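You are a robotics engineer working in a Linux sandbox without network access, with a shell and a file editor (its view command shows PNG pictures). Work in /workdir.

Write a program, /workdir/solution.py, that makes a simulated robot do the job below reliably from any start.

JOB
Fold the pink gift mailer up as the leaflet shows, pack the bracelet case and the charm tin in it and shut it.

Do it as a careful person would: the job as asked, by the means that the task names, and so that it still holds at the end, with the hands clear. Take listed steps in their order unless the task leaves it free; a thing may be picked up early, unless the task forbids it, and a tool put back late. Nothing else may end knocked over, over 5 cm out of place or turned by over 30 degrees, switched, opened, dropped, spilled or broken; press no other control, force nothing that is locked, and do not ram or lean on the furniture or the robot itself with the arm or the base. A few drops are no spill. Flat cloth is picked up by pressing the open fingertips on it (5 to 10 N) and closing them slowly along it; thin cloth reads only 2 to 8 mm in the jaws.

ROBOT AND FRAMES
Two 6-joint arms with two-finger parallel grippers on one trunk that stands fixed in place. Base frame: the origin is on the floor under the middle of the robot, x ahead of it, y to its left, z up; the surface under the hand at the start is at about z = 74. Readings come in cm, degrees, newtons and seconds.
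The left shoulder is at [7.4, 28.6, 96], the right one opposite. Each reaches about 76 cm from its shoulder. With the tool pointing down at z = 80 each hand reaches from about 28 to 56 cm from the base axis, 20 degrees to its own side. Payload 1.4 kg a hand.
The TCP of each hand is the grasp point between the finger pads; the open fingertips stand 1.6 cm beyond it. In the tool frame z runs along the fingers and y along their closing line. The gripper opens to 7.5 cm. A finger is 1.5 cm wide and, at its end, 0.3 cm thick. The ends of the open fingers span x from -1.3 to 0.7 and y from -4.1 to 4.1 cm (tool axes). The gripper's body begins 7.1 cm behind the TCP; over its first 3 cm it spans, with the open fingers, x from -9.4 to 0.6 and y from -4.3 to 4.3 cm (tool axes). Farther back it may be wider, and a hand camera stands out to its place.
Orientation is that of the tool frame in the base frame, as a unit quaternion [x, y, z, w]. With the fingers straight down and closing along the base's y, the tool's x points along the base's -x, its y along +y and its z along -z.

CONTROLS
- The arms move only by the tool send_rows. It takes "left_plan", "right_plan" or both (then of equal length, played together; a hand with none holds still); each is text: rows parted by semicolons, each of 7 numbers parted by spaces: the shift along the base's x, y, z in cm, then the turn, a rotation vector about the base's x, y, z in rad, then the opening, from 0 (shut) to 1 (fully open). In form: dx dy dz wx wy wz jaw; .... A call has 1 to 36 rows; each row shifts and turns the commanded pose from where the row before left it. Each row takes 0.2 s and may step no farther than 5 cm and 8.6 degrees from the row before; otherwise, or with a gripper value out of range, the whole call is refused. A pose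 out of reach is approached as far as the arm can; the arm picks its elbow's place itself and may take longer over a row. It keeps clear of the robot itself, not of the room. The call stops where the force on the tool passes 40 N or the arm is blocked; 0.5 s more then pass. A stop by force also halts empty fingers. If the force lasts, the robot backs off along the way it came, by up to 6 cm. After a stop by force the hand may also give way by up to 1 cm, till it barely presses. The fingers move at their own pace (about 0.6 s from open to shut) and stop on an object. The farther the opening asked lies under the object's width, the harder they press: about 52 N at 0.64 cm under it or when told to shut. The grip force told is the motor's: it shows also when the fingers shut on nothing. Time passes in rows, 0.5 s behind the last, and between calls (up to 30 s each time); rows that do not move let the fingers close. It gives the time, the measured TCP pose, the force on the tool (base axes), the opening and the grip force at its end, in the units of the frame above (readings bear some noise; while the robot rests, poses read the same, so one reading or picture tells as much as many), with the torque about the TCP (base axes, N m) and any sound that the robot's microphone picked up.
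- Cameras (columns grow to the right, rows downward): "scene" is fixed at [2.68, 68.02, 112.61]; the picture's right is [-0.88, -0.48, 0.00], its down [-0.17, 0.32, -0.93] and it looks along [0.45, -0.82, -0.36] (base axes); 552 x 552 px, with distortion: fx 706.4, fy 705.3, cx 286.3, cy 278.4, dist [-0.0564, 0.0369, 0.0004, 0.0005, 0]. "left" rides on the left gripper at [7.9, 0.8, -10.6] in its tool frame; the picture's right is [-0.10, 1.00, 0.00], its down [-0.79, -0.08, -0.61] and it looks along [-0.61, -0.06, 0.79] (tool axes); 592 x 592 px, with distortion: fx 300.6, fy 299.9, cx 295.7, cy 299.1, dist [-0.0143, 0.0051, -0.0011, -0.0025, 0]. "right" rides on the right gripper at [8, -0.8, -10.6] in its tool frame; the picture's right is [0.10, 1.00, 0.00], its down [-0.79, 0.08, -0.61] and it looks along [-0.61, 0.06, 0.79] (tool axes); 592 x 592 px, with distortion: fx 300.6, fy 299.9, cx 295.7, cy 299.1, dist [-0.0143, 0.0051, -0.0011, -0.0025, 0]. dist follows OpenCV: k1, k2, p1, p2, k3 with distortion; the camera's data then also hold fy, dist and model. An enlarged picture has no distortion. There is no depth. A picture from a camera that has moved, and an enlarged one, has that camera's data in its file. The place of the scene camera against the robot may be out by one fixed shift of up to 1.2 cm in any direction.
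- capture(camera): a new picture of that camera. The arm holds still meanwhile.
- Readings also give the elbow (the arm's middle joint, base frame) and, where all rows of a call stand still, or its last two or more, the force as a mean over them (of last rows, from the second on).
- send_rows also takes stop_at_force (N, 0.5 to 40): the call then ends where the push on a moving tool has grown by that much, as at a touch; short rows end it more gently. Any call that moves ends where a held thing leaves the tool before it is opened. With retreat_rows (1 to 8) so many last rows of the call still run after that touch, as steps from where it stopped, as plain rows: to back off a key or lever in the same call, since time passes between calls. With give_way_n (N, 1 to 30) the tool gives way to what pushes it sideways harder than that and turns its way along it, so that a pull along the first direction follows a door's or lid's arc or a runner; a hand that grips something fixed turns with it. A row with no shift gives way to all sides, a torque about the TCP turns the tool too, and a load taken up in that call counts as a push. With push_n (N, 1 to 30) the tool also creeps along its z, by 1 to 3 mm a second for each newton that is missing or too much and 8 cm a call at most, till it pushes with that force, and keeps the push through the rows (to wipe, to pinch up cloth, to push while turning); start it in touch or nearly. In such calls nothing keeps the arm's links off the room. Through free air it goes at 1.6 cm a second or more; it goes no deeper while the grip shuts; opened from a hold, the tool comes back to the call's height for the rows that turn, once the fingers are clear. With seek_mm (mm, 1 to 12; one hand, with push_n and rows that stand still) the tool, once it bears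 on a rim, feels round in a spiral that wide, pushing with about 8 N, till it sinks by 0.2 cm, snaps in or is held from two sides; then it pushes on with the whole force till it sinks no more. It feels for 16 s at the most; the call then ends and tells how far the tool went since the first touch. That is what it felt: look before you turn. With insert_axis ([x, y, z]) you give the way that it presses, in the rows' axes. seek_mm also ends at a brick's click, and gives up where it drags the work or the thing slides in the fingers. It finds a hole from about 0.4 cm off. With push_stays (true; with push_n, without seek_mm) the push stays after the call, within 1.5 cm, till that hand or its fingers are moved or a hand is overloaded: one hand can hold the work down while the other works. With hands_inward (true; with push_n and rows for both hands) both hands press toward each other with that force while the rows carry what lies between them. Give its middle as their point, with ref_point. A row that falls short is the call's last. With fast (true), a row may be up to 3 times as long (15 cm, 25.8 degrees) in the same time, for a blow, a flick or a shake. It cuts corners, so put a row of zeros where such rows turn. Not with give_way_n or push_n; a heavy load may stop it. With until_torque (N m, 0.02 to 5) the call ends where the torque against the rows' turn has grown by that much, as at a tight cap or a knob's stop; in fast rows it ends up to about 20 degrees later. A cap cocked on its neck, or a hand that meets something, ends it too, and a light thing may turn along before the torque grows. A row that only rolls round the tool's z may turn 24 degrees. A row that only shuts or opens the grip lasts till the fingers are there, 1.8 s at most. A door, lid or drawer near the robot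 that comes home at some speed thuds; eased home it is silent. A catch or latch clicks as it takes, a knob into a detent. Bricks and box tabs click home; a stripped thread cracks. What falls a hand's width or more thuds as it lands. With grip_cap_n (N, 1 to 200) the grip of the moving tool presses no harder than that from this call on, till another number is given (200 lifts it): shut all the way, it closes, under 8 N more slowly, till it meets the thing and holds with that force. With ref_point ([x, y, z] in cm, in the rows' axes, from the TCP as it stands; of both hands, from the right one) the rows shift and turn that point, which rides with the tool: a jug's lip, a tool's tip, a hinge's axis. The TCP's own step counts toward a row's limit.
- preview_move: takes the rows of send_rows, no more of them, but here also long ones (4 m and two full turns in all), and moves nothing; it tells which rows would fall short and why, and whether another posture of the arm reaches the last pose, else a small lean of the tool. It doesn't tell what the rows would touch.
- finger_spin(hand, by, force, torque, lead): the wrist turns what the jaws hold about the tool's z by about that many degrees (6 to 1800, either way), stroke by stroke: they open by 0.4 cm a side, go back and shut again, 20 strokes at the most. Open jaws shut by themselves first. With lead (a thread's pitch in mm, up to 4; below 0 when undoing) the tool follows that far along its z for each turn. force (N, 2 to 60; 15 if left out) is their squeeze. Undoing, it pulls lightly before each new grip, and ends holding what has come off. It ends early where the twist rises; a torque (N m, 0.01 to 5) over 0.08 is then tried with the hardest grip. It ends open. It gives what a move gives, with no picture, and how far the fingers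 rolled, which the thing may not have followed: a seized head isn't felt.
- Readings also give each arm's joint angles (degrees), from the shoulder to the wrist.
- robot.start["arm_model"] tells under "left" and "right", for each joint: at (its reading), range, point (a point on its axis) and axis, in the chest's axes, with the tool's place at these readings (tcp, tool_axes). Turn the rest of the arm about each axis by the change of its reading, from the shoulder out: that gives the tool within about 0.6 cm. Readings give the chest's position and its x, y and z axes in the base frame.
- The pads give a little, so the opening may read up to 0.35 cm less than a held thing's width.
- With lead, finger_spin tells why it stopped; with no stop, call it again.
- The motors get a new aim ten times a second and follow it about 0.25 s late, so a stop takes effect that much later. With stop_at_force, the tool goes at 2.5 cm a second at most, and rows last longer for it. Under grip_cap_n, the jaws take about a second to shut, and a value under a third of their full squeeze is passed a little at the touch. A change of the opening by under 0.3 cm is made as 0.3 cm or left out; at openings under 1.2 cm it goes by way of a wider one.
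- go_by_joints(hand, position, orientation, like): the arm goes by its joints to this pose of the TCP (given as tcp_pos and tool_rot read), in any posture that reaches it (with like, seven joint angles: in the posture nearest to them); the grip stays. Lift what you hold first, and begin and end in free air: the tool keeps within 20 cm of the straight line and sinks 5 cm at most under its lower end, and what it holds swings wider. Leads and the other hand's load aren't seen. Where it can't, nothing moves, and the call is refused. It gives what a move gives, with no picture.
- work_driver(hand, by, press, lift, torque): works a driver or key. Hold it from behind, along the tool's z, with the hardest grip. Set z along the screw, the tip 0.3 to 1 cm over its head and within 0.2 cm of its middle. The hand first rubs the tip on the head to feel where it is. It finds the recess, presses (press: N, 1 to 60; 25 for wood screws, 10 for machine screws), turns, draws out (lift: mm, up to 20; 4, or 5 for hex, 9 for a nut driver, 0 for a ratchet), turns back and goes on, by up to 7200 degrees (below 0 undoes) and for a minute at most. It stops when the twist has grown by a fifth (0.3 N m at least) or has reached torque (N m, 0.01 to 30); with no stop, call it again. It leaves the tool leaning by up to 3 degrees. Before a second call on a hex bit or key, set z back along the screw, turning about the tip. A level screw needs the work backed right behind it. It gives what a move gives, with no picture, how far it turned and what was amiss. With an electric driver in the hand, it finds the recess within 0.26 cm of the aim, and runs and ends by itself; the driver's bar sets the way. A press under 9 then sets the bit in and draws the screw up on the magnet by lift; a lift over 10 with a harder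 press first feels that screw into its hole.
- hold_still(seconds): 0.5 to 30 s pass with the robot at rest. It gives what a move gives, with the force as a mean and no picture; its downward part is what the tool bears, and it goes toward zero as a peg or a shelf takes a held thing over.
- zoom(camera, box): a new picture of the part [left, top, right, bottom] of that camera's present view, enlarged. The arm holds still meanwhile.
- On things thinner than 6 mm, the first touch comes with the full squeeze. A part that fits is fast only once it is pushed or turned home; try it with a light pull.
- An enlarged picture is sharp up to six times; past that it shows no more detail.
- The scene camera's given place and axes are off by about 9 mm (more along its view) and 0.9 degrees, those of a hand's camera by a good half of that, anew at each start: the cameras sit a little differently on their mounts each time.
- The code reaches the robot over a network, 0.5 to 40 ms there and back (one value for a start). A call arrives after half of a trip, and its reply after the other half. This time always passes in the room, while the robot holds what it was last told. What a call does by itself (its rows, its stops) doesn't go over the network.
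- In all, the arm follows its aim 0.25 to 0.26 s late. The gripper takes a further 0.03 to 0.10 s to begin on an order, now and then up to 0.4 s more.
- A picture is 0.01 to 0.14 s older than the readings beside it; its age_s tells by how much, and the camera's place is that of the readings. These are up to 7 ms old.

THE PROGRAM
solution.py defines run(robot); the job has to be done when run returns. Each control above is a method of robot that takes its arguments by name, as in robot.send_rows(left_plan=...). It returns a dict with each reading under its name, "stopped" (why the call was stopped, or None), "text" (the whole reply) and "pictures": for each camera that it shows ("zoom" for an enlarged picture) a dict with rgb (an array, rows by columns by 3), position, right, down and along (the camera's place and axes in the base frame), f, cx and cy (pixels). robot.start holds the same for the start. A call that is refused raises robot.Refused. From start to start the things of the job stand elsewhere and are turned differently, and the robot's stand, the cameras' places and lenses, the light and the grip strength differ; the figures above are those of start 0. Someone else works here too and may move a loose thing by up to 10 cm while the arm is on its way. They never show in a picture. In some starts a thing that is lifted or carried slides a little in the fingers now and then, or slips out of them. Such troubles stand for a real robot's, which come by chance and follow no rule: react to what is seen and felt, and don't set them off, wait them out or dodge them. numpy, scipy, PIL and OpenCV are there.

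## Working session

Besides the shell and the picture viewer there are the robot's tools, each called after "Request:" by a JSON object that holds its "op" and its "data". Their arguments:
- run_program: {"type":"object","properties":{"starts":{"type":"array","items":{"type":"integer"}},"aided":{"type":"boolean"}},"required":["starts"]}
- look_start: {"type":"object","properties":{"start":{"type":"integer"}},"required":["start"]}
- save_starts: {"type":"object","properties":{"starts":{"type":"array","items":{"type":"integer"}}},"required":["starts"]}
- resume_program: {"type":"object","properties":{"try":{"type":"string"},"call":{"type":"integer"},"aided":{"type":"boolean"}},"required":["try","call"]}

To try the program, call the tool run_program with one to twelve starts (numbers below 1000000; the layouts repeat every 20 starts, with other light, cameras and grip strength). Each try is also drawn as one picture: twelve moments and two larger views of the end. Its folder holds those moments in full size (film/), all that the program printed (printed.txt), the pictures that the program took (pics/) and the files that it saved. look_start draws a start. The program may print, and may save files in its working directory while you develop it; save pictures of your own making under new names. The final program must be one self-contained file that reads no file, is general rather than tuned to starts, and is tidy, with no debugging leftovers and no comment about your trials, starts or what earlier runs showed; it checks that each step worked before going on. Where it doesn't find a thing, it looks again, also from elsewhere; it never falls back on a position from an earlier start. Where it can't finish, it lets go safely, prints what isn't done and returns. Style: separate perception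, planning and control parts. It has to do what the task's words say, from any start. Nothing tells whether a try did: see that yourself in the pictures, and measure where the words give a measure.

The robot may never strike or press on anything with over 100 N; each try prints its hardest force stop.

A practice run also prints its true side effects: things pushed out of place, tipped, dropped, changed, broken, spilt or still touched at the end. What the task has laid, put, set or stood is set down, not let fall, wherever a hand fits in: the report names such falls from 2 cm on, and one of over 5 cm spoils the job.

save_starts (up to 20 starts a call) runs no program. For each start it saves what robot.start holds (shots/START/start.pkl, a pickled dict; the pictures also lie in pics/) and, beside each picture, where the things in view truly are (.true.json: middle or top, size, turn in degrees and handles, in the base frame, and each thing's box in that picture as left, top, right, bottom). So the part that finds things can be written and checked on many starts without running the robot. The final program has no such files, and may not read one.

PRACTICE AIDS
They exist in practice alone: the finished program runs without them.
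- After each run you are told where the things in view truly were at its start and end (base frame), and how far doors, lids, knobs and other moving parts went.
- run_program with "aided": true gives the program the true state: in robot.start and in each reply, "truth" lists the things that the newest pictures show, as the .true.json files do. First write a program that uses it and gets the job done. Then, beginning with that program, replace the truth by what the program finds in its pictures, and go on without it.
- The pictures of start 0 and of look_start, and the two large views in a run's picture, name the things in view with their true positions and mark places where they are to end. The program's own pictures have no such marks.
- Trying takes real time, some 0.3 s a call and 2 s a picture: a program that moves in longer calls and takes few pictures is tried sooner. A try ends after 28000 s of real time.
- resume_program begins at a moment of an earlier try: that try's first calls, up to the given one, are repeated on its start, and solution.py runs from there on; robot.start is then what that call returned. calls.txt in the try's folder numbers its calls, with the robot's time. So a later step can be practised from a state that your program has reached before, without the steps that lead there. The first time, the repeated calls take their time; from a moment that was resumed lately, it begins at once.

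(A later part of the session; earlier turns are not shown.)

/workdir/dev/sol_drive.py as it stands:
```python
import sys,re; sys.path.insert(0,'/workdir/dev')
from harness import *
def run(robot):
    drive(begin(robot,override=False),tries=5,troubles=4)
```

```bash
cd /workdir; cat src/a_head.py src/b_geometry.py src/d_control.py
```

```text
"""Fold a roll-end gift mailer with two arms, pack two things in it and shut it.

Parts: geometry (mailer and arm models), perception (one estimate of the arms'
errors and the mailer's state, fed by pictures), control (moves in true
coordinates) and planning (the folding steps).  Units: cm and degrees.
"""
import re
from collections import Counter
from contextlib import contextmanager, suppress
from functools import cached_property

import cv2
import numpy as np
from scipy.ndimage import grey_dilation, grey_opening, map_coordinates
from scipy.spatial.transform import Rotation

HANDS = ("left", "right")
TABLE = 74.0
EX, EY, EZ = np.eye(3)


class Trouble(Exception):
    """A step cannot be carried out or did not work."""


# =============================================================================
# Geometry
# =============================================================================

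def vec(*values):
    return np.array(values, float)


def unit(v):
    return v / (np.linalg.norm(v, axis=-1, keepdims=True) + 1e-12)


def turn(axis, degrees):
    """Rotation matrix about a unit axis."""
    return cv2.Rodrigues(np.asarray(axis, float) * np.radians(degrees))[0]


def turn_vector(rotation):
    """Rotation vector of a matrix, in radians."""
    return Rotation.from_matrix(rotation).as_rotvec()


def sin(degrees):
    return np.sin(np.radians(degrees))


def cos(degrees):
    return np.cos(np.radians(degrees))


def wrap(degrees, period=360.0):
    return (degrees + period / 2) % period - period / 2


def frame(rotation=None, position=(0, 0, 0)):
    out = np.eye(4)
    if rotation is not None:
        out[:3, :3] = rotation
    out[:3, 3] = position
    return out


def small_frame(shift, degrees, about=np.zeros(3)):
    """A shift and a turn (rotation vector in degrees) about a point."""
    rotation = turn(degrees, 1.0)
    return frame(rotation, about + shift - rotation @ about)


def invert(pose):
    return frame(pose[:3, :3].T, -pose[:3, :3].T @ pose[:3, 3])


def carry(pose, points):
    return np.asarray(points, float) @ pose[:3, :3].T + pose[:3, 3]


def square_up(matrix):
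    u, _, vt = np.linalg.svd(matrix)
    return u @ vt


# ---- The mailer --------------------------------------------------------------
# Mailer axes: origin in the middle of the floor panel's thickness, x toward the
# far side wall, y toward the front wall, z up.  Outlines are those of the flat blank.

CARD = 0.3
SIDE_X, END_Y, WALL, EAR_Y = 8.65, 7.65, 5.72, 7.33
ROLL_Y, INNER_Y, INNER_END = 13.35, 14.02, 19.49
LID_Y, FLAP_Y, FLAP_END, WING_X = -13.37, -27.67, -32.45, 8.2


def both_halves(half):
    return half + [(-x, y) for x, y in reversed(half)]


class Panel:
    def __init__(self, parent, pivot, axis, outline, holes=()):
        self.parent = parent
        self.pivot = vec(*pivot, 0)
        self.axis = np.asarray(axis, float)
        points = np.array(outline, np.float32)
        self.outline = points if cv2.contourArea(points, True) > 0 else points[::-1].copy()
        self.holes = [np.array(h, np.float32) for h in holes]


def make_panels():
    slot = [(3.05, 6.73), (3.05, 7.16), (6.65, 7.16), (6.65, 6.73)]
    panels = {
        "floor": Panel(None, (0, 0), EX, both_halves([(SIDE_X, -END_Y), (SIDE_X, END_Y)]),
                       [slot, [(-x, y) for x, y in reversed(slot)]]),
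        "front": Panel("floor", (0, END_Y), EX, both_halves([(8.75, END_Y), (8.75, ROLL_Y)])),
        "roll": Panel("front", (0, ROLL_Y), EX, both_halves([(8.45, ROLL_Y), (8.45, INNER_Y)])),
        "inner": Panel("roll", (0, INNER_Y), EX, both_halves(
            [(8.45, INNER_Y), (8.2, INNER_END), (6.55, INNER_END), (6.45, 19.79),
             (3.15, 19.79), (3.05, INNER_END)])),
        "back": Panel("floor", (0, -END_Y), -EX, both_halves([(SIDE_X, LID_Y), (SIDE_X, -END_Y)])),
        "lid": Panel("back", (0, LID_Y), -EX, both_halves([(WING_X, FLAP_Y), (WING_X, LID_Y)])),
        "flap": Panel("lid", (0, FLAP_Y), -EX, both_halves([(6.57, FLAP_END), (7.68, FLAP_Y)])),
    }
    ear = [(8.97, EAR_Y), (14.2, EAR_Y), (14.2, 11.3), (13.1, 13.25), (8.97, 13.25)]
    wing = [(WING_X, -26.93), (13.1, -24.97), (13.1, -19.25), (12.2, -17.45), (11.2, -15.95),
            (10.2, -14.8), (9.2, -14.12), (WING_X, -13.9)]
    for name, s in (("far", 1), ("near", -1)):
        side = [(SIDE_X, -EAR_Y), (14.38, -EAR_Y), (14.38, EAR_Y), (SIDE_X, EAR_Y)]
        panels[name + " side"] = Panel("floor", (s * SIDE_X, 0), -s * EY, [(s * x, y) for x, y in side])
        for end, e in (("front", 1), ("back", -1)):
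            panels[f"{name} {end} ear"] = Panel(name + " side", (0, e * EAR_Y), e * EX,
                                                [(s * x, e * y) for x, y in ear])
        panels[name + " wing"] = Panel("lid", (s * WING_X, 0), -s * EY, [(s * x, y) for x, y in wing])
    return panels


PANELS = make_panels()
HINGES = [name for name in PANELS if name != "floor"]
SIDES = {1: "far", -1: "near"}
EARS = [name for name in HINGES if name.endswith("ear")]
TRAY = {"front": 90, "roll": 86, "inner": 94, "far side": 89, "near side": 89, "far front ear": 90, "near front ear": 90}
COVER = {"back": 90, "lid": 90, "flap": 90, "far wing": 90, "near wing": 90}


def hinge_chain(name):
    """The hinges between the floor and a panel."""
    return [] if name == "floor" else hinge_chain(PANELS[name].parent) + [name]


def panel_frames(floor, angles):
    """For each panel, the pose that takes flat-blank points to their folded place."""
    frames = {"floor": floor}
    for name in HINGES:
        panel = PANELS[name]
        frames[name] = frames[panel.parent] @ small_frame(0.0, panel.axis * angles[name], panel.pivot)
    return frames


# ---- The arms ----------------------------------------------------------------

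JOINTS = [0, 1, 3, 4, 5, 6]
FINGERS_DOWN = np.diag([-1.0, 1.0, -1.0])
TIP = vec(0.15, 0, 1.6)
GRIPPER = np.array([(x, y, z) for x, z in ((-9.4, -7.1), (0.6, -7.1)) for y in (-4.3, 4.3)] + [(9, 0, -11.5)])
GIRTHS = vec(0.6, 0.6, 0.6, 0.6, 3.0, 0.4, 0.4, 5.0, 5.5, 5.0)      # about those points, the fingertips, forearm and wrist
LEAST_ELBOW = 26.0  # on a straighter arm the joints' friction reads as a great force
LEVER = 15.0        # the length, in cm, that counts as much as a turn of one radian


def pose_error(goal, pose):
    return np.r_[goal[:3, 3] - pose[:3, 3], LEVER * turn_vector(goal[:3, :3] @ pose[:3, :3].T)]


class Arm:
    """Kinematics of one arm as its motors read it."""

    def __init__(self, model, chest):
        self.rest = np.array(model["at"], float)[JOINTS]
        self.limits = np.array(model["range"], float)[JOINTS]
        self.limits[2, 0] = max(self.limits[2, 0], LEAST_ELBOW)
        self.points = np.array(model["point"], float)[JOINTS] + chest
        self.axes = unit(np.array(model["axis"], float)[JOINTS])
        self.tool = frame(square_up(np.array(model["tool_axes"]).T), np.array(model["tcp"]) + chest)

    def chain(self, joints):
        """The tool's pose, and a point on and the direction of each joint's axis."""
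        pose, points, axes = np.eye(4), [], []
        for point, axis, change in zip(self.points, self.axes, joints - self.rest):
            points.append(carry(pose, point))
            axes.append(pose[:3, :3] @ axis)
            pose = pose @ small_frame(0.0, axis * change, point)
        return pose @ self.tool, np.array(points), np.array(axes)

    def allowed(self, joints):
        return np.clip(joints, self.limits[:, 0] + 1.5, self.limits[:, 1] - 1.5)

    def solve(self, goal, seed, offsets=0.0):
        """The joint angles that bring the tool to a pose, or as near to it as their ranges allow."""
        joints = self.allowed(seed)
        for _ in range(40):
            pose, points, axes = self.chain(joints + offsets)
            miss = pose_error(goal, pose)
            if np.linalg.norm(miss) < 0.01:
                break
            jacobian = np.vstack([np.cross(axes, pose[:3, 3] - points).T, LEVER * axes.T])
            for _ in range(3):
                step = np.degrees(jacobian.T @ np.linalg.solve(jacobian @ jacobian.T + 0.5 * np.eye(6), miss))
                stuck = (self.allowed(joints + step) == joints) & jacobian.any(0)
                if not stuck.any():
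                    break
                jacobian[:, stuck] = 0
            joints, before = self.allowed(joints + step * min(1.0, 25 / (np.abs(step).max() + 1e-9))), joints
            if np.abs(joints - before).max() < 0.002:
                break
        return joints

    def gravity(self, joints):
        """Rough torque of the links' weight on each joint, N m."""
        pose, points, axes = self.chain(joints)
        centres = [(points[1] + points[2]) / 2, (points[2] + points[3]) / 2, points[4],
                   0.7 * points[5] + 0.3 * pose[:3, 3]]
        torque = np.zeros(6)
        for centre, mass, last in zip(centres, (1.5, 1.0, 0.7, 0.9), (2, 3, 4, 6)):
            torque[:last] += (np.cross(centre - points[:last], -0.0981 * mass * EZ) * axes[:last]).sum(1)
        return torque


# =============================================================================
# Control
# =============================================================================

JAW = 7.5
UNREACHED = 20.0
SERVO_GIVE = 1 / vec(5.2, 5.2, 5.2, 0.35, 0.35, 0.35)    # degrees per N m


class Station:
    """A place on a hand's way: the true pose, the opening, and the force exerted at the tool point ref."""

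    def __init__(self, pose, jaw=None, push=(0, 0, 0), ref=TIP):
        self.pose, self.jaw, self.push, self.ref = pose, jaw, np.asarray(push, float), np.asarray(ref, float)

    @property
    def point(self):
        return carry(self.pose, self.ref)

    def shifted(self, shift):
        return Station(frame(None, shift) @ self.pose, self.jaw, self.push, self.ref)

    def toward(self, other, share):
        rotation = turn(np.degrees(turn_vector(other.pose[:3, :3] @ self.pose[:3, :3].T)), share) @ self.pose[:3, :3]
        ref = (1 - share) * self.ref + share * other.ref
        point = (1 - share) * self.point + share * other.point
        return Station(frame(rotation, point - rotation @ ref), (1 - share) * self.jaw + share * other.jaw,
                       (1 - share) * self.push + share * other.push, ref)


class Control:
    """Moves the hands to true poses, by way of the estimate of the arms' errors."""

    def __init__(self, robot):
        self.robot = robot
        self.reading = robot.start
        chest = np.array(robot.start["chest position"], float)
        self.arms = {h: Arm(robot.start["arm_model"][h], chest) for h in HANDS}
        self.estimate = Estimate(self.arms)
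        self.sent, self.aimed, self.station = {}, {}, {}
        self.clicked = False
        self.overloads = 0
        self.adrift = set()
        self.room = None
        for hand in HANDS:
            self.rebase(hand, min(JAW, round(self.opening(hand), 1)))

    # ---- readings

    def read_pose(self, hand):
        return frame(Rotation.from_quat(self.reading[hand + "_tool_rot"]).as_matrix(),
                     self.reading[hand + "_tcp_pos"])

    def joints(self, hand):
        return np.array(self.reading[hand + "_joint angles"], float)[JOINTS]

    def opening(self, hand):
        return self.reading[hand + "_grip_width"]

    def force(self, hand):
        return np.array(self.reading.get(hand + "_mean force", self.reading[hand + "_force"]), float)

    def pose(self, hand):
        """Where the tool truly is."""
        return self.estimate.correction(hand, self.joints(hand)) @ self.read_pose(hand)

    def listen(self):
        self.clicked |= bool(re.search(r"heard:.*click", self.reading["text"]))

    def picture(self, hand, box=None):
        if box is None:
            data = self.robot.capture(camera=hand)["pictures"][hand]
        else:
            data = self.robot.zoom(camera=hand, box=list(box))["pictures"]["zoom"]
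        return Picture(data, hand, self.joints(hand), self.read_pose(hand), self.opening(hand))

    # ---- from stations to rows

    def rebase(self, hand, jaw):
        """Takes the place where the hand stands as the place where it is told to be."""
        self.sent[hand], self.aimed[hand] = self.read_pose(hand), self.joints(hand)
        self.station[hand] = Station(self.pose(hand), jaw)
        self.adrift.add(hand)

    def anchor(self, hand):
        """In free air: tells the arm outright to be where it is, so that later rows start from a known pose."""
        pose, joints, reading = self.read_pose(hand), self.joints(hand), self.reading
        with suppress(self.robot.Refused):
            self.reading = self.robot.go_by_joints(hand=hand, position=reading[hand + "_tcp_pos"],
                                                   orientation=reading[hand + "_tool_rot"], like=reading[hand + "_joint angles"])
            self.listen()
            self.sent[hand], self.aimed[hand] = pose, joints
            self.station[hand] = Station(self.pose(hand), self.station[hand].jaw)
            self.adrift.discard(hand)

    def joints_for(self, hand, station, seed):
        """The joint aims that bring the tool to a station with its force, and the miss."""
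        arm = self.arms[hand]
        for _ in range(3):
            offsets, shoulder = self.estimate.arm_errors(hand, seed)
            goal = invert(shoulder) @ station.pose
            seed, before = arm.solve(goal, seed, offsets), seed
            if np.abs(seed - before).max() < 4:
                break
        pose, points, axes = arm.chain(seed + offsets)
        torque = np.cross(axes, carry(pose, station.ref) - points) @ station.push / 100
        give = torque * (SERVO_GIVE + self.estimate.sag(hand))
        joints = arm.allowed(seed + give)
        return joints, np.linalg.norm(pose_error(goal, arm.chain(joints - give + offsets)[0]))

    def lacks(self, hand, joints, jaw, margin=0.3):
        """How much room the hand and its wrist lack in a posture: from the trunk, and from the stands."""
        pose, arm, _ = self.arms[hand].chain(joints)
        half = (JAW if jaw is None else jaw) / 2 + 0.3
        gripper = carry(pose, np.vstack([GRIPPER, TIP + half * EY, TIP - half * EY]))
        behind = np.r_[np.where(gripper[:, 2] < 91, 18.8, 15.5) - gripper[:, 0], 17 - arm[3:, 0], 0].max()
        if self.room is None:
            return behind, 0
        balls = carry(self.estimate.correction(hand, joints), np.vstack([gripper, 0.3 * arm[2] + 0.7 * arm[3], arm[3:5]]))
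        return behind, max(self.room.overlap(balls, GIRTHS) + margin, 0)

    def crowding(self, hand, station):
        """How much room a hand lacks at a station; a great deal where it cannot get at all."""
        joints, miss = self.joints_for(hand, station, self.arms[hand].rest)
        behind, ahead = self.lacks(hand, joints, station.jaw)
        return UNREACHED + miss + behind if miss > 0.1 or behind > 0 else ahead

    def rows(self, hand, stations, step, exact=True):
        """Stations and joint aims, row by row, along straight lines."""
        out, last, joints = [], self.station[hand], self.aimed[hand]
        for station in stations:
            station = Station(station.pose, last.jaw if station.jaw is None else station.jaw, station.push, station.ref)
            way = np.linalg.norm(carry(last.pose, station.ref) - station.point)
            angle = np.degrees(np.linalg.norm(turn_vector(station.pose[:3, :3] @ last.pose[:3, :3].T)))
            push = np.linalg.norm(station.push - last.push)
            count = int(np.ceil(max(way / step, angle / min(7.0, 2 + 3 * step), push / 8, 1e-6)))
            for k in range(1, count + 1):
                between = last.toward(station, k / count)
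                joints, miss = self.joints_for(hand, between, joints)
                if exact and miss > (0.4 if k == count else 1.2):
                    raise Trouble(f"the {hand} hand cannot reach along its path")
                out.append((between, joints))
            last = station
        return out

    def send(self, rows, **options):
        """Sends rows, each a station and joint aims for one or both hands; returns why they were cut short."""
        plans = {hand: [] for hand in rows[0]}
        for row in rows:
            for hand, (station, joints) in row.items():
                pose, last = self.arms[hand].chain(joints)[0], self.sent[hand]
                numbers = [*(pose[:3, 3] - last[:3, 3]), *turn_vector(pose[:3, :3] @ last[:3, :3].T),
                           np.clip(station.jaw / JAW, 0, 1)]
                plans[hand].append(" ".join(f"{v:.5f}" for v in numbers))
                self.station[hand], self.aimed[hand], self.sent[hand] = station, joints, pose
        try:
            self.reading = self.robot.send_rows(**{hand + "_plan": "; ".join(plan) for hand, plan in plans.items()}, **options)
        except self.robot.Refused as refusal:
            return f"refused ({refusal})"
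        self.listen()
        for hand in plans:
            if any(key.startswith(f"{hand} hand out of reach") for key in self.reading):
                if np.linalg.norm((self.read_pose(hand) - self.sent[hand])[:3, 3]) > 2.5:
                    return f"the {hand} hand cannot follow"
                self.rebase(hand, self.station[hand].jaw)
        return self.reading["stopped"]

    def split(self, rows):
        """The same rows, with more put between those that lie too far apart."""
        out, last = [], dict(self.aimed)
        for row in rows:
            count = 1
            for hand, (_, joints) in row.items():
                step = invert(self.arms[hand].chain(last[hand])[0]) @ self.arms[hand].chain(joints)[0]
                count = max(count, np.linalg.norm(step[:3, 3]) / 4.4, np.degrees(np.linalg.norm(turn_vector(step[:3, :3]))) / 7.6)
            for share in np.linspace(0, 1, int(np.ceil(count)) + 1)[1:]:
                out.append({hand: (station, last[hand] + share * (joints - last[hand]))
                            for hand, (station, joints) in row.items()})
            last.update({hand: joints for hand, (_, joints) in row.items()})
        return out

    def start_afresh(self, fault):
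        """After a stop, the arms are told to be where they stand."""
        for hand in HANDS:
            self.rebase(hand, self.station[hand].jaw)
        self.overloads += "force" in fault

    def play(self, paths, **options):
        """Plays paths for one or both hands, and goes on where card only slipped from between the fingers."""
        length = max(len(path) for path in paths.values())
        rows = self.split([{hand: path[min(k, len(path) - 1)] for hand, path in paths.items()} for k in range(length)])
        slips = 0
        while rows:
            fault = self.send(rows[:36], **options)
            if not fault:
                rows = self.split(rows[36:])
                continue
            self.start_afresh(fault)
            slips += 1
            if "left the tool" not in fault or slips > 6:
                raise Trouble(f"a move was cut short: {fault}")
            stopped_in = re.search(r"row (\d+)", fault)
            done = min(int(stopped_in.group(1)) if stopped_in else 36, len(rows), 36) - 1
            rows = self.split(rows[done:])

    def move(self, hand, *stations, step=3.0, rest=0, exact=True, **options):
        path = self.rows(hand, stations, step, exact)
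        self.play({hand: path + path[-1:] * rest}, **options)

    def settle(self, hand, station, tries=3, within=0.15):
        """Shifts the aim till the tool has caught up with a station that it trails."""
        shift = np.zeros(3)
        for _ in range(tries):
            miss = station.point - carry(self.pose(hand), station.ref)
            if np.linalg.norm(miss) < within:
                break
            shift += np.clip(0.8 * miss, -1, 1)
            self.move(hand, station.shifted(shift), step=1.0)

    def move_both(self, step=3.0, **stations):
        """Moves both hands so that they pass their stations together."""
        for pair in zip(*stations.values()):
            self.play({hand: self.rows(hand, [station], step) for hand, station in zip(stations, pair)})

    def steered(self, hand, joints, most):
        """A posture, shifted by at most so far to where the hand has room."""
        arm, shift = self.arms[hand], 0.0
        pose = arm.chain(joints)[0]
        for _ in range(4):
            behind, ahead = self.lacks(hand, joints, None, margin=2.5)
            if behind == ahead == 0:
                break
            shift = np.clip(shift + (behind or -ahead), -most, most)
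            joints = arm.solve(frame(None, shift * EX) @ pose, joints)
        return joints

    def swing(self, **stations):
        """Takes hands through free air by their joints, steering clear of the trunk and the stands."""
        paths = {}
        for hand, station in stations.items():
            if hand in self.adrift or np.linalg.norm((self.read_pose(hand) - self.sent[hand])[:3, 3]) > 2.5:
                self.anchor(hand)
            start = self.aimed[hand]
            goal, miss = self.joints_for(hand, station, self.arms[hand].rest)
            if miss > 0.3:
                raise Trouble(f"the {hand} hand cannot reach its place")
            station = Station(station.pose, self.station[hand].jaw if station.jaw is None else station.jaw, ref=station.ref)
            count = int(np.ceil(max((np.abs(goal - start) / (3, 3, 4, 5, 5, 5)).max(), 1)))
            paths[hand] = [(station, self.steered(hand, start + (goal - start) * k / count, 1.5 * min(k, count - k)))
                           for k in range(1, count + 1)]
        self.play(paths)

    def grip(self, hand, jaw, rows=5, **options):
        now = self.station[hand]
        self.play({hand: [(Station(now.pose, jaw, now.push, now.ref), self.aimed[hand])] * rows}, **options)

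    def wait(self, seconds):
        self.reading = self.robot.hold_still(seconds=seconds)
        self.listen()
        if fault := self.reading["stopped"]:
            self.start_afresh(fault)
            raise Trouble(f"a wait was cut short: {fault}")

    def feel_down(self, hand, station, start):
        """Lowers the tool, from so far over a station, till it touches; returns how far over it the tool then is."""
        for lift in np.arange(start, -2.0, -0.3):
            self.move(hand, station.shifted(lift * EZ), step=1.0)
            if self.force(hand)[2] > 9:
                return carry(self.pose(hand), station.ref)[2] - station.point[2]
        raise Trouble(f"the {hand} hand finds nothing to press on")

    def bear_down(self, hand, station, start=0.5):
        """Sets the tool down by feel and presses with a station's push; returns how far that lifts the aim."""
        lift = self.feel_down(hand, Station(station.pose, station.jaw, ref=station.ref), start) + 0.2
        for _ in range(6):
            self.move(hand, station.shifted(lift * EZ), step=1.0, rest=1)
            excess = self.force(hand)[2] + station.push[2]
            if abs(excess) < 2.5:
                break
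            lift += np.clip(0.035 * excess, -0.5, 0.5)
        return lift

    def press_along(self, hand, stations, lift, chunk=3, **options):
        """Follows stations that press down, keeping their push by feel; returns the last lift of the aim."""
        for first in range(0, len(stations), chunk):
            part = stations[first:first + chunk]
            self.move(hand, *[station.shifted(lift * EZ) for station in part], step=0.8, **options)
            lift += np.clip((self.force(hand)[2] + part[-1].push[2]) / 35, -0.3, 0.4)
        return lift
```

```bash
cd /workdir; sed -n 1,320p src/e_planning.py
```

```text
# =============================================================================
# Planning
# =============================================================================

OWN = {"left": 1, "right": -1}
OTHER = {"left": "right", "right": "left"}
SETTING_TIME = 8.0
ROLLED_WALL = 1.2       # the most that the jaws read on the front wall with its inner wall down
SIGHT = vec(1.7, 0, 16.7)       # the tool point in the middle of the camera's clear view


def tool_pose(point, heading, lean=0.0, toward=0.0, ref=TIP):
    """The tool with its point ref at a place, turned by heading and leaning toward a bearing."""
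    rotation = turn(vec(-sin(toward), cos(toward), 0), lean) @ turn(EZ, heading) @ FINGERS_DOWN
    return frame(rotation, np.asarray(point, float) - rotation @ ref)


def fingertip(side, gap):
    """The tool point at the end of one finger."""
    return TIP + (0, side * (gap / 2 + 0.12), 0)


def on_table(point, heading, lean=0.0, toward=0.0, jaw=None, push=(0, 0, 0), ref=TIP):
    """A station in the base's axes, with its height from the table."""
    return Station(tool_pose(np.add(point, (0, 0, TABLE)), heading, lean, toward, ref), jaw, push, ref)


def touches(station, points, margin=0.3):
    """Whether the hand at a station would meet any of these points."""
    x, y, z = carry(invert(station.pose), points).T
    depth, beside = TIP[2] - z + margin, np.abs(y) - station.jaw / 2
    fingers = ((depth > 0) & (x > -0.6 - 1.02 * depth - margin) & (x < 0.8 + margin)
               & (beside > -margin) & (beside < 0.35 + 0.35 * depth + margin) & (depth < 9))
    body = (depth >= 9) & (depth < 26) & (x > -9.7) & (x < np.where(depth > 10.6, 11.3, 1)) & (np.abs(y) < 4.8)
    return (fingers | body).any()


class Crease:
    """The place where a panel that lies on the table is worked: on its hinge, facing out by a bearing."""

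    def __init__(self, x, y, bearing, width):
        self.origin, self.bearing, self.width = vec(x, y, 0), bearing, width
        self.out = vec(cos(bearing), sin(bearing), 0)

    def point(self, out, up):
        return self.origin + out * self.out + up * EZ


class Mover:
    """Ways of the hands about the mailer, and looks at it."""

    def __init__(self, robot):
        self.control = Control(robot)
        self.estimate = self.control.estimate
        self.parked = {}
        self.mount_known = set()
        self.sightings = {}
        self.lost = False
        self.fixed = set()      # hinges that are held in place
        self.unsure = {}        # hinges that the next look has to find, each within a range
        self.hoped = {}         # angles at which the next look may show them held
        self.surveys = 0

    @property
    def pose(self):
        return self.estimate.mean[Estimate.POSE].copy()

    @property
    def room(self):
        return self.control.room

    @property
    def locked(self):
        return "front" in self.fixed

    @property
    def closed(self):
        return "lid" in self.fixed

    def angle(self, hinge):
        return self.estimate.angles[hinge]

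    def loose(self, hinge):
        """Whether a crease is free to move: not held in place, nor shut in by the raised front wall."""
        return hinge not in self.fixed and not (hinge.endswith("front ear") and self.angle("front") > 25)

    def at(self, point, heading, lean=0.0, toward=0.0, jaw=None, push=(0, 0, 0), ref=TIP, mailer=None):
        """A station in the mailer's axes, with its height from the table."""
        x, y, yaw = self.pose if mailer is None else mailer
        base = frame(turn(EZ, yaw), (x, y, TABLE))
        return Station(base @ tool_pose(point, heading, lean, toward, ref), jaw, base[:3, :3] @ vec(*push), ref)

    def folded(self, panel, **angles):
        """A panel's pose in the mailer's axes, with some hinges at other angles."""
        return panel_frames(frame(None, EZ * CARD / 2), {**self.estimate.angles, **angles})[panel]

    def travel_height(self):
        """A height at which the fingertips clear the mailer as it stands."""
        frames = self.estimate.frames()
        return 3.0 + max(carry(frames[name], np.c_[panel.outline, np.zeros(len(panel.outline))])[:, 2].max()
                         for name, panel in PANELS.items())

    def raised(self, hand, station, height):
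        """A station lifted to a height, and leant if it is out of reach or too near the stands there."""
        point = vec(*station.point[:2], max(height, station.point[2]))
        axis = unit(np.cross(EZ, self.control.arms[hand].points[0] - point))
        rotations = [turn(axis, lean) @ station.pose[:3, :3] for lean in (0, 8, 16, 24, -8, -16)]
        return min((Station(frame(rotation, point - rotation @ station.ref), station.jaw, ref=station.ref) for rotation in rotations),
                   key=lambda leant: self.control.crowding(hand, leant))

    def rise(self, hand, height=None):
        now, height = self.control.station[hand], height or self.travel_height()
        if carry(now.pose, TIP)[2] < height - 0.5:
            self.control.move(hand, self.raised(hand, now, height), exact=False)

    def come_over(self, hand, station, height=None):
        height = height or self.travel_height()
        self.rise(hand, height)
        self.control.swing(**{hand: self.raised(hand, station, height)})

    def park(self, *hands):
        """Takes hands out to their own sides."""
        away = [hand for hand in hands if self.control.station[hand] is not self.parked.get(hand)]
        for hand in away:
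            self.rise(hand, self.travel_height() + 3)
        if away:
            self.control.swing(**{hand: on_table((29, OWN[hand] * 38, 18), -OWN[hand] * 20) for hand in away})
        self.parked.update({hand: self.control.station[hand] for hand in away})

    def hold_down(self, hand, x, y, heading, lean, toward, force=20):
        def press(height, push=0):
            return self.at((x, y, height), heading, lean, toward, 0, (0, 0, -push))

        self.come_over(hand, press(2))
        self.control.move(hand, press(1.2))
        self.control.bear_down(hand, press(CARD, force))

    def let_go(self, hand, jaw=4):
        self.control.grip(hand, jaw, rows=3)
        self.rise(hand)

    def back_off(self):
        """Hand by hand, lets go of the card, draws back along the fingers and lifts them clear."""
        control = self.control
        for hand in HANDS:
            now = control.station[hand]
            with suppress(Trouble):
                if carry(now.pose, TIP)[2] < self.travel_height() - 0.5:
                    free = Station(now.pose, min(control.opening(hand) + 2.5, JAW) * (control.opening(hand) > 0.12), ref=now.ref)
                    control.move(hand, free, rest=4, exact=False, grip_cap_n=200)
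                    control.move(hand, free.shifted(-4 * now.pose[:3, 2]), step=1.5, exact=False)
            with suppress(Trouble):
                self.rise(hand)

    @contextmanager
    def guarded(self):
        """Frames a piece of work, and backs off if it goes wrong."""
        try:
            yield
        except Trouble as trouble:
            print(f"Backing off: {trouble}.")
            self.back_off()

    # ---- looking

    @contextmanager
    def checked(self, hand, y, changed=None, side=1):
        """Frames a piece of work, and looks at what came of it even if it went wrong."""
        with self.guarded():
            yield
        self.look(hand, y, changed, side)

    def within_reach(self, hand, view):
        """A view, moved toward the middle of the hand's range for as far as it must be."""
        way = vec(36, OWN[hand] * 10, view.point[2] + 3) - view.point
        for share in np.linspace(0, 1, 9):
            moved = self.raised(hand, view.shifted(share * way), 0)
            if self.control.crowding(hand, moved) < 0.5:
                break
        return moved

    def standing(self, *hinges):
        """Where to look for those of some folded creases that may have been brushed."""
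        return {hinge: (self.angle(hinge) - 32, min(self.angle(hinge) + 10, 102)) for hinge in hinges
                if self.angle(hinge) > 45 and self.loose(hinge)}

    def fix(self, angles):
        """Notes that some hinges are held at these angles."""
        for hinge, angle in angles.items():
            self.estimate.expect(hinge, angle, 0.5)
            self.unsure.pop(hinge, None)
        self.fixed.update(angles)

    def picture_from(self, hand, station):
        self.control.swing(**{hand: station})
        if hand not in self.mount_known and self.estimate.see_fingertips(self.control.picture(hand, (170, 190, 430, 450))):
            self.mount_known.add(hand)
        return self.control.picture(hand)

    def look(self, hand, y, changed=None, side=1, alone=True):
        """Looks down on the mailer at y from two sides and brings the estimate up to date."""
        s = OWN[hand]
        self.unsure.update(changed or {})
        if alone:
            self.rise(hand)
            self.park(OTHER[hand])
        for back in (0, 9):
            views = [self.at((0, y, 3 + back / 2), -s * 90, 14 + back, s * 90, JAW, ref=SIGHT),
                     self.at((2.5 * side - 1.5, y, 3 + back / 2), -s * 15, 10 + back, s * 150, JAW, ref=SIGHT)]
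            self.rise(hand)
            pictures = [self.picture_from(hand, self.within_reach(hand, view)) for view in views]
            self.estimate.loosen(1.0, 3.0)
            for hinge in HINGES:
                self.estimate.slacken(hinge, 1.5 if self.angle(hinge) > 3 and hinge not in self.fixed else 0.2)
            if self.hoped and self.estimate.shows(pictures, self.hoped):
                self.fix(self.hoped)
            if self.closed or self.estimate.track(pictures, self.unsure):
                self.unsure, self.hoped, self.lost = {}, {}, False
                return pictures
        raise Trouble("the mailer is not where it was seen")

    def pictures_of_table(self):
        """Pictures of the whole table, from somewhat other places each time."""
        pictures, (dx, swerve) = [], ((0, 0), (-2, -25), (2, 25))[self.surveys % 3]
        self.surveys += 1
        for hand in HANDS:
            self.park(*HANDS)
            s = OWN[hand]
            for x, y, heading in ((40, 10, -20), (28, 6, -35), (38, 24, -90), (36, 52, -75)):
                views = [self.raised(hand, on_table((x + k * dx, s * y, 18), s * (heading + k * swerve), jaw=JAW), self.travel_height())
                         for k in (1, 0)]
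                pictures.append(self.picture_from(hand, min(views, key=lambda view: self.control.crowding(hand, view))))
        self.park(*HANDS)
        return sorted(pictures, key=lambda picture: -(picture.contrast.colour > 0).sum())

    def note_things(self, pictures, things):
        """Keeps the best sighting of each thing; returns the things that were seen."""
        seen = []
        for thing in things:
            fit, place, yaw = max((thing.find(*view) for view in self.estimate.views(pictures)), key=lambda f: f[0])
            if fit > 0.78:
                self.sightings[thing] = (place, yaw)
                seen.append(thing)
        return seen

    def survey(self):
        """Finds the blank, the free part of the table and the things to pack."""
        pictures = self.pictures_of_table()
        if not self.estimate.fit_pose(pictures):
            raise Trouble("the flat mailer is not to be seen")
        things = [(self.sightings[thing][0], thing.radius) for thing in self.note_things(pictures, THINGS)]
        self.control.room = Room(self.estimate.views(pictures), surface_points(self.estimate.frames(), 1.0), things)
        self.lost = False

    def find_mailer(self):
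        """Looks all over the table for the mailer, and at every crease that may have given way."""
        pictures = self.pictures_of_table()
        for hinge, angle in self.estimate.angles.items():
            if angle > 3 and self.loose(hinge):
                self.unsure.setdefault(hinge, (max(angle - 30, 0), angle + 14))
        self.estimate.loosen(10, 15)
        self.estimate.track(pictures, self.unsure)
        self.look("left", 0)
        self.look("right", -16)

    def calibrate(self):
        """Learns each arm's errors from close pictures of the blank, in postures like those of the work."""
        x = min(38, self.room.stands[np.abs(self.room.y) < 22].min() - 13)
        self.estimate.loosen(1.0, 3.0)
        for hand in ("right", "left"):
            self.park(OTHER[hand])
            s = OWN[hand]
            for dx, y, z, heading, lean, toward in ((3, 16, 8, 0, 40, 90), (6, 12, 6, 10, 10, 170), (0, 2, 8, -95, 25, 90),
                                                    (7, 8, 6, -80, 5, 150), (-8, 8, 6, -85, 0, 0), (0, 8, 8, -60, 15, -90)):
                station = on_table((x + dx, s * y + self.pose[1] - 5, z), s * heading, lean, s * toward, JAW)
                if not self.control.crowding(hand, station):
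                    self.estimate.fit_pose([self.picture_from(hand, station)])


class Folder(Mover):
    """The folds."""

    def lift_edge(self, hand, crease, heading):
        """Bends a flat panel up: one fingertip pins its parent while the other pad carries its edge."""
        control, width, span, force = self.control, crease.width, JAW - 0.85, max(26 - 2 * self.control.overloads, 22)
        inner = -np.sign(vec(-sin(heading), cos(heading), 0) @ crease.out)

        def pinch(roll, gap, press, jaw, height=0.0):
            return self.at(crease.point(width - span, CARD + height), heading, roll, crease.bearing + 180,
                           jaw, (0, 0, -press), fingertip(inner, gap))

        def squeeze(roll, jaw, lift):
            above = roll + 4 * (control.opening(hand) < JAW - 0.5)
            path = [(above, control.station[hand].jaw)] * 2 + [(above, JAW)] * 2 + [(roll, JAW)] * 2 + [(roll, jaw)] * 4
            return control.press_along(hand, [pinch(r, span - 0.2, force, opening) for r, opening in path], lift, chunk=10)

        def edge(angle):
            return vec(held - width * (1 - cos(angle)) + 0.15 * sin(angle), width * sin(angle) - 0.15 * cos(angle) - 0.15)

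        self.come_over(hand, pinch(2, JAW, 0, JAW))
        control.move(hand, pinch(2, JAW, 0, JAW, 1.4), grip_cap_n=13)
        lift = control.bear_down(hand, pinch(2, JAW, force, JAW), 0.8)
        for roll in np.arange(2, -4.5, -1.2):
            lift = squeeze(roll, span - 1.1, lift)
            if control.opening(hand) > span - 0.9:
                break
        for deeper in (1.8, 1.1):
            caught, roll = control.opening(hand), roll - deeper
            lift = squeeze(roll, width - 1, lift)
            if control.opening(hand) < caught + 0.15:
                break
        gap = held = control.opening(hand)
        offset, slant = edge(0) @ vec(sin(2.6), cos(2.6)), roll + 2.6
        for angles in ((4, 8, 12), (16, 20, 24), (27, 30, 33)):
            if control.opening(hand) < max(gap, width) - 0.6:
                break
            stations = []
            for angle in angles:
                gap = np.sqrt(edge(angle) @ edge(angle) - offset ** 2)
```

```bash
cd /workdir; sed -n 320,600p src/e_planning.py; cp dev/sol_drive.py solution.py; cp -r src dev/src_ctx14; cat dev/sum2.sh; cat dev/lg.sh
```

```text
                gap = np.sqrt(edge(angle) @ edge(angle) - offset ** 2)
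                roll = slant + np.degrees(np.arctan2(*edge(angle)[::-1]) - np.arctan2(offset, gap))
                stations.append(pinch(roll, gap, force, width - 1))
            lift = control.press_along(hand, stations, lift)
        else:
            control.wait(SETTING_TIME / 2)
        control.move(hand, pinch(roll, JAW, 8, JAW, lift / 2), pinch(min(roll, 12), JAW, 5, JAW),
                     pinch(np.clip(roll, 0, 10), JAW, 0, JAW, 3), step=0.8)

    def fold_over(self, hand, crease, heading, lean, toward, start, end, push):
        """Carries a lifted panel over, well past upright, and lets the crease set."""
        control, width = self.control, crease.width

        def finger(out, up, push=(0, 0)):
            return self.at(crease.point(out, up), heading, lean, toward, 0, push[0] * crease.out + push[1] * EZ)

        def on_edge(angle):
            return finger(width * cos(angle) + 0.45, low + max(width * sin(angle) - 0.95, 0), (angle / 30 - push, 2))

        def on_face(angle, force=0):
            radius = width - np.interp(angle, (100, 150), (0.9, 1.5))
            return finger(radius * cos(angle), CARD / 2 + radius * sin(angle), (-force * sin(angle), force * cos(angle)))

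        low = 0.5
        if start < 25:
            self.come_over(hand, finger(-2.5, 3))
            control.move(hand, finger(-2.5, 2), grip_cap_n=200)
            low = control.feel_down(hand, finger(-2.5, CARD), 0.9) + 0.05
            control.move(hand, finger(-2.5, 4.5), finger(width + 1.5, 4.5))
        else:
            self.come_over(hand, finger(width + 1.5, 3))
        control.move(hand, finger(width + 1.5, 2), grip_cap_n=200)
        control.move(hand, finger(width + 1.4, low), finger(width * cos(start) + 0.5, low),
                     *[on_edge(a) for a in np.arange(start, 66, 10)], step=0.6)
        control.move(hand, *[on_face(a, 3 + max(110 - a, 0) / 15) for a in [*range(80, end, 10), end]], step=1.5)
        control.settle(hand, on_face(end, 3))
        control.wait(SETTING_TIME)
        control.move(hand, *[on_face(a) for a in range(end - 10, int(0.6 * end) - 10, -10)], finger(3.5, width - 0.9), step=1.5)

    def grip_side(self, hand, side, y):
        """Takes a standing side wall by its top edge and keeps it nearly upright."""
        def grip(angle, jaw):
            station = self.at((side * (SIDE_X + 3.0 / np.tan(np.radians(angle))), y, 4.0), -OWN[hand] * 90, 35,
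                              OWN[hand] * 90, jaw)
            tilt = small_frame(0.0, self.estimate.floor[:3, 1] * side * 4, station.point)
            return Station(tilt @ station.pose, jaw)

        angle = self.estimate.angles[SIDES[side] + " side"]
        self.come_over(hand, grip(angle, 4))
        self.control.move(hand, grip(angle, 4), step=2, grip_cap_n=30)
        self.control.move(hand, grip(86, 0), rest=5)

    def sweep_ear(self, hand, side, end, start, stop):
        """Sweeps an ear in, well past square, and lets the crease set."""
        control = self.control
        hinge = vec(side * (SIDE_X + 0.15), end * EAR_Y, 2.5)

        def finger(angle, force=0.0, clear=0.7):
            along, normal = vec(-side * sin(angle), end * cos(angle), 0), vec(side * cos(angle), end * sin(angle), 0)
            radius = np.interp(angle, (90, 140), (4.8, 3.9))
            return self.at(hinge + radius * along + clear * normal, -end * 90, 38, end * 90, 0, -force * normal)

        self.come_over(hand, finger(start, clear=2.6))
        control.move(hand, finger(start, clear=2.6))
        control.move(hand, *[finger(a, a / 70) for a in [*np.arange(start, stop, 15), stop]], step=1.0)
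        control.settle(hand, finger(stop, stop / 70))
        control.wait(SETTING_TIME)
        control.move(hand, *[finger(a) for a in (120, 100, 80, 60)], step=1.5)

    def astride_front(self, z, jaw, push=0):
        """The left hand's fingers on either side of the front wall."""
        return self.at((0, 7.3, z), 0, jaw=jaw, push=(0, 0, -push))

    def roll_front(self):
        """Stands the front wall up and rolls its inner wall down over the ears; ends with both between the left fingers."""
        control = self.control

        def side_grip(x, z, jaw, push=0):
            return self.at((-x, -1.8, z), 90, 30, -90, jaw, (0, 0, -push))

        def finger(y, z, gap=0.0, which=-1):
            return self.at((0, y, z), 0, 48, 90, gap, ref=fingertip(which, gap))

        def on_inner(roll, inner, radius, lean):
            """One fingertip presses the inner wall while the other backs the front wall."""
            panel = self.folded("inner", front=90, roll=roll, inner=inner)
            point = carry(panel, (0, INNER_Y + radius, -0.3))
            gap = np.clip((7.95 - point[1]) / cos(lean) + 0.6, 3 if roll + inner < 140 else 0, JAW)
            return self.at(point, 0, lean, 90, gap, 18 / (radius + 0.6) * panel[:3, 2], fingertip(-1, gap))

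        flat = self.angle("front") < 25
        self.come_over("left", finger(21.5, 9))
        self.come_over("right", side_grip(9.3, 8, 4))
        control.move("right", side_grip(9.3, 1.6, 4), step=2, grip_cap_n=40)
        control.move("right", side_grip(SIDE_X, 1.3, 0), rest=5)
        control.move("right", side_grip(SIDE_X, 1.3, 0, 18))
        if flat:
            control.move("left", finger(21.5, 2), grip_cap_n=60)
            control.move("left", finger(20.5, 0.5), finger(18.8, 0.5), finger(18.0, 1.6), step=0.6)
            control.move("left", finger(15.4, 5.4), finger(12, 8.4), finger(8.6, 9.6, 3), step=0.8)
            for stage in ((12, 18, 3.2, 48), (28, 26, 3.2, 46), (40, 36, 3.1, 42)):
                control.move("left", on_inner(*stage), step=0.5)
        else:
            control.move("left", finger(20, 9, JAW, 1), finger(16, 2.4, JAW, 1), grip_cap_n=60)
            control.move("left", finger(8.2, 2.6, JAW, 1), step=0.8)
        for stage in ((48, 44, 2.8, 38), (54, 56, 2.9, 32), (62, 68, 3.4, 26), (68, 78, 3.8, 16), (70, 92, 3.7, 7), (70, 102, 3.7, 3)):
            control.move("left", on_inner(*stage), step=0.5)
        control.move("left", self.astride_front(2.3, 1.4), rest=3, grip_cap_n=12)
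        control.move("left", self.astride_front(1.8, 0.2), rest=6, step=0.6, grip_cap_n=20)
        for _ in range(4):
            if control.opening("left") > ROLLED_WALL:       # the tabs are wedged on the floor: take the wall lower down
                gap = control.opening("left") + 1
                control.move("left", self.astride_front(2, gap), self.astride_front(2, gap), self.astride_front(0.9, gap, 4),
                             step=0.5, grip_cap_n=200)
                control.grip("left", 0)
        if control.opening("left") > ROLLED_WALL:
            raise Trouble("the inner wall does not come up to the front wall")
        control.move("right", side_grip(SIDE_X, 1.5, 0), rest=2)
        control.grip("right", 3, rows=3)
        control.move("right", side_grip(SIDE_X, 9, 3))

    def wall_stays(self):
        """Whether the inner wall stays down by itself: the left jaws open a little, and shut on it very lightly."""
        self.control.move("left", self.astride_front(2.0, 2.4), rest=6, grip_cap_n=60)
        self.control.grip("left", 0.2, rows=8, grip_cap_n=3)
        return self.control.opening("left") < ROLLED_WALL + 0.3

    def work_wall_down(self):
        """The right hand bears on top of the rolled wall while the left works the inner wall to and fro over its slots."""
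        control = self.control

        def on_top(z, push=0, y=7.9):
            return self.at((-5.5, y, z), -45, 45, -105, 0, (0, -0.2 * push, -push))

        control.swing(right=on_top(11).shifted(-6 * EY))
        for y, pushes in ((7.9, (14, 21, 26, 26)), (8.2, (21, 26, 29)), (7.7, (21, 26, 30)), (8.4, (21, 27, 31))):
            control.move("right", on_top(8, y=y))
            control.move("right", on_top(6.5, y=y), step=0.5)
            for push in pushes:
                control.move("right", on_top(6.2, push, y), step=0.5, rest=1)
                control.move("left", self.astride_front(2.0, 1.3), rest=4, grip_cap_n=60)
                control.move("left", self.astride_front(2.0, 0.2), rest=6, grip_cap_n=10)
                control.move("left", self.astride_front(1.6, 0.2, 15), rest=2)
                if control.clicked:
                    break
            control.grip("left", 0.2, rows=2, grip_cap_n=40)
            control.move("right", on_top(6.5, y=y), on_top(9, y=y), step=1)
            if control.clicked or self.wall_stays():
                break
            control.move("left", self.astride_front(1.8, 0.2), rest=6, grip_cap_n=30)
        else:
            raise Trouble("the tabs do not go into their slots")
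        control.move("right", on_top(11).shifted(-8 * EY))
        self.park("right")
        control.move("left", self.astride_front(2.0, 2.5), rest=3, grip_cap_n=60)
        self.let_go("left", 4)

    def press_front(self, *places):
        """Presses straight down on the front wall's top, at one y after another till its tabs are home."""
        control = self.control

        def on_top(y, z, push=0):
            return self.at((0, y, z), -90, 10, -90, 0, (0, 0, -push))

        self.come_over("left", on_top(places[0], 9))
        for y in places:
            control.move("left", on_top(y, 7.6), step=1, grip_cap_n=200)
            control.bear_down("left", on_top(y, WALL + CARD, 28), 1.2)
            control.wait(SETTING_TIME / 2)
            slipped_off = carry(control.pose("left"), TIP)[2] < TABLE + WALL - 0.9
            control.move("left", on_top(y, 7.6), step=1)
            if control.clicked and not slipped_off:
                break

    def pinch_front(self):
        """The left hand holds the tray down by its front wall."""
        self.come_over("left", self.astride_front(8, 4))
        self.control.move("left", self.astride_front(3.8, 4), step=2, grip_cap_n=20)
        self.control.grip("left", 0)
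        self.control.move("left", self.astride_front(3.8, 0, 5))

    def lid_point(self, panel, y, back, lid, flap=0.0, out=0.0):
        """A point on the middle line of a panel behind the floor, so far off its outer face (mailer axes)."""
        return carry(self.folded(panel, back=back, lid=lid, flap=flap), (0, y, -out))

    def lid_lies(self):
        """Whether the lid's end is too near the table for a finger to pass under it."""
        return self.lid_point("lid", FLAP_Y, self.angle("back"), self.angle("lid"))[2] < 2.1

    def lift_lid(self):
        """Lifts the lid by its flap till it stays off the table."""
        control, flap = self.control, self.estimate.angles["flap"]

        def grip(back, jaw, depth=2.3):
            lid = min(back / 2, 8)
            lean = max(90 - flap - back - lid, -16)
            return self.at(self.lid_point("flap", FLAP_END + depth, back, lid, 90 - lean - back - lid), 0, lean, -90, jaw)

        self.come_over("right", grip(0, 3, -2))
        control.move("right", grip(0, 3, -2), grip(0, 3), step=1.5, grip_cap_n=30)
        control.grip("right", 0)
        control.move("right", *[grip(back, 0) for back in range(6, 43, 6)], step=1.5, exact=False)
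        control.wait(4)
        control.move("right", *[grip(back, 0) for back in (36, 30, 24, 18)], step=1.5, exact=False)
        control.grip("right", 3, rows=3)
        control.move("right", grip(18, 3, -3))

    def behind_lid(self, back, lid, radius, lean=48):
        """The right fingertips on the lid's outer face, so far from its hinge."""
        return self.at(self.lid_point("lid", LID_Y - radius, back, lid, out=0.45), 0, lean, -90, 0)

    def raise_back(self):
        """Takes the lid from below and pushes the back wall upright."""
        control, angles, lean = self.control, self.estimate.angles, 48
        along, under = vec(0, sin(lean), -cos(lean)), vec(0, -cos(lean), -sin(lean))

        def finger(point):
            return self.at(np.maximum(point, (0, -99, 1.3)), 0, lean, -90, 0)

        def under_end(rise):
            end = self.lid_point("lid", FLAP_Y, angles["back"] + 0.6 * rise, angles["lid"] + 0.4 * rise)
            return end + 2 * along + 0.65 * under

        rises = np.arange(0, 76 - angles["back"] - angles["lid"], 6)
        if len(rises):
            start = under_end(0) + (0, -0.5, -0.7)
            self.come_over("right", finger(start - 7 * EY))
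            control.move("right", finger(start - 7 * EY + 2 * EZ), step=2)
            control.move("right", finger(start - 4 * EY), step=0.8)
            control.settle("right", finger(start - 4 * EY), tries=1, within=0.3)
            control.move("right", control.station["right"].shifted(4 * self.estimate.floor[:3, 1]), step=1)
            control.move("right", *[finger(under_end(rise)) for rise in rises], finger((0, -14, 14)), step=1.5)
        else:
            self.come_over("right", finger((0, -17, 12)), TABLE + 14)
        for point in ((0, -11.4, 10), (0, -10, 5), (0, -8.2, 5)):
            control.move("right", finger(point), step=1.5)
        control.settle("right", finger((0, -8.2, 5)), tries=1)

    def close_lid(self):
        """With the back wall up: brings the lid over, tucks its flap in behind the front wall and presses it shut."""
        control = self.control

        def on_lid(angle, radius, lean=48, gap=0.0, force=None):
            force = 22 / radius if force is None else force
            return self.at(self.lid_point("lid", LID_Y - radius, 90, angle, out=0.2), 0, lean, -90, gap,
                           force * vec(0, cos(angle), -sin(angle)), fingertip(1, gap))

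        def astride(angle, force):
            """One finger presses the lid while the other backs the back wall."""
            return on_lid(angle, np.interp(angle, (60, 75, 90), (6.5, 7.0, 7.3)), np.interp(angle, (60, 90), (38, 12)), JAW, force)

        def backstop(z, lean, gap):
            return self.at((0, 7.7, z), 0, lean, 90, gap, ref=fingertip(1, gap))

        def tip(y, z, push=0):
            return self.at((0, y, z), 0, 55, 90, 0, (0, -push, 0))

        def on_flap(angle):
            return tip(*self.lid_point("flap", FLAP_Y - 3.8, 90, 58, angle, out=0.35)[1:], max(angle - 65, 0) / 14)

        control.move("right", self.behind_lid(78, 0, 0.0), self.behind_lid(80, 3, 6), on_lid(5, 7.5), on_lid(15, 7.5), step=1)
        control.move("left", backstop(3.8, 0, 1.2), rest=2)
        control.move("left", backstop(4.2, 0, 3), backstop(5.2, 15, 3), backstop(5.3, 55, 3), backstop(5.3, 55, 1.8), step=1)
        control.move("right", *[on_lid(angle, 7.5) for angle in (25, 35, 42, 52)], step=0.8)
        control.move("right", on_lid(54, 7.3, 24), on_lid(54, 7, 24, JAW), step=0.8, rest=3)
        control.move("right", on_lid(60, 6.5, 38, JAW), step=0.8)
        control.settle("right", on_lid(60, 6.5, 38, JAW))
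        control.move("left", tip(12.5, 6.5), tip(14, 11), tip(12, 14.5), on_flap(35), step=2)
        control.move("left", *[on_flap(angle) for angle in (50, 60, 70, 80, 90, 100, 112)], step=0.8)
        control.move_both(step=0.8, left=[tip(5.5, 8.4, 3), tip(5.7, 7.3, 3), tip(6.3, 7.2, 3)],
                          right=[astride(angle, 5) for angle in (66, 72, 77)])
        control.move("left", tip(12, 8.5), step=1.5)
        for angle in (80, 84):
            control.move("right", astride(angle, 8), step=0.6)
        control.wait(4)
        control.move("right", astride(80, 0), step=0.6)
        control.move("right", astride(80, 0).shifted((0, -1.5, 0)), astride(80, 0).shifted((0, -5, 8)), step=1.5)
#!/bin/bash
# short summary: no pose errors, only changed hinges
cd /workdir; dev/sum.sh "$@" | sed -E 's/ err\[[^]]*\]//g; s/ R=[0-9]\([^)]*\)//g; s/ I=[0-9]\([^)]*\)//g; s/fold the //; s/ t=[0-9]+//; s/THING (#[0-9]+) (bracelet|charm) /\1 /g; s/work:[0-9]+ > //; s/stopped in row [0-9]+ //; s/a move was cut short: //; s/the force on the tool passed its limit at//; s/\(the readings[^[]*//; s/ \|#[0-9]+( \|)/ |\1/g; s/\(([+-][01]\.[0-9]\??)\)//g' | grep -v "^Could\|^Backing" | cut -c1-${W:-420}
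#!/bin/bash
# lg.sh [run] : compact log
f=${1:-$(ls -d /workdir/runs/* | tail -1)}; cut -c1-190 $f/log.txt | sed -E 's/lag\[[^]]*\] //' | grep -v "park\|picture_from\|rise:"
```

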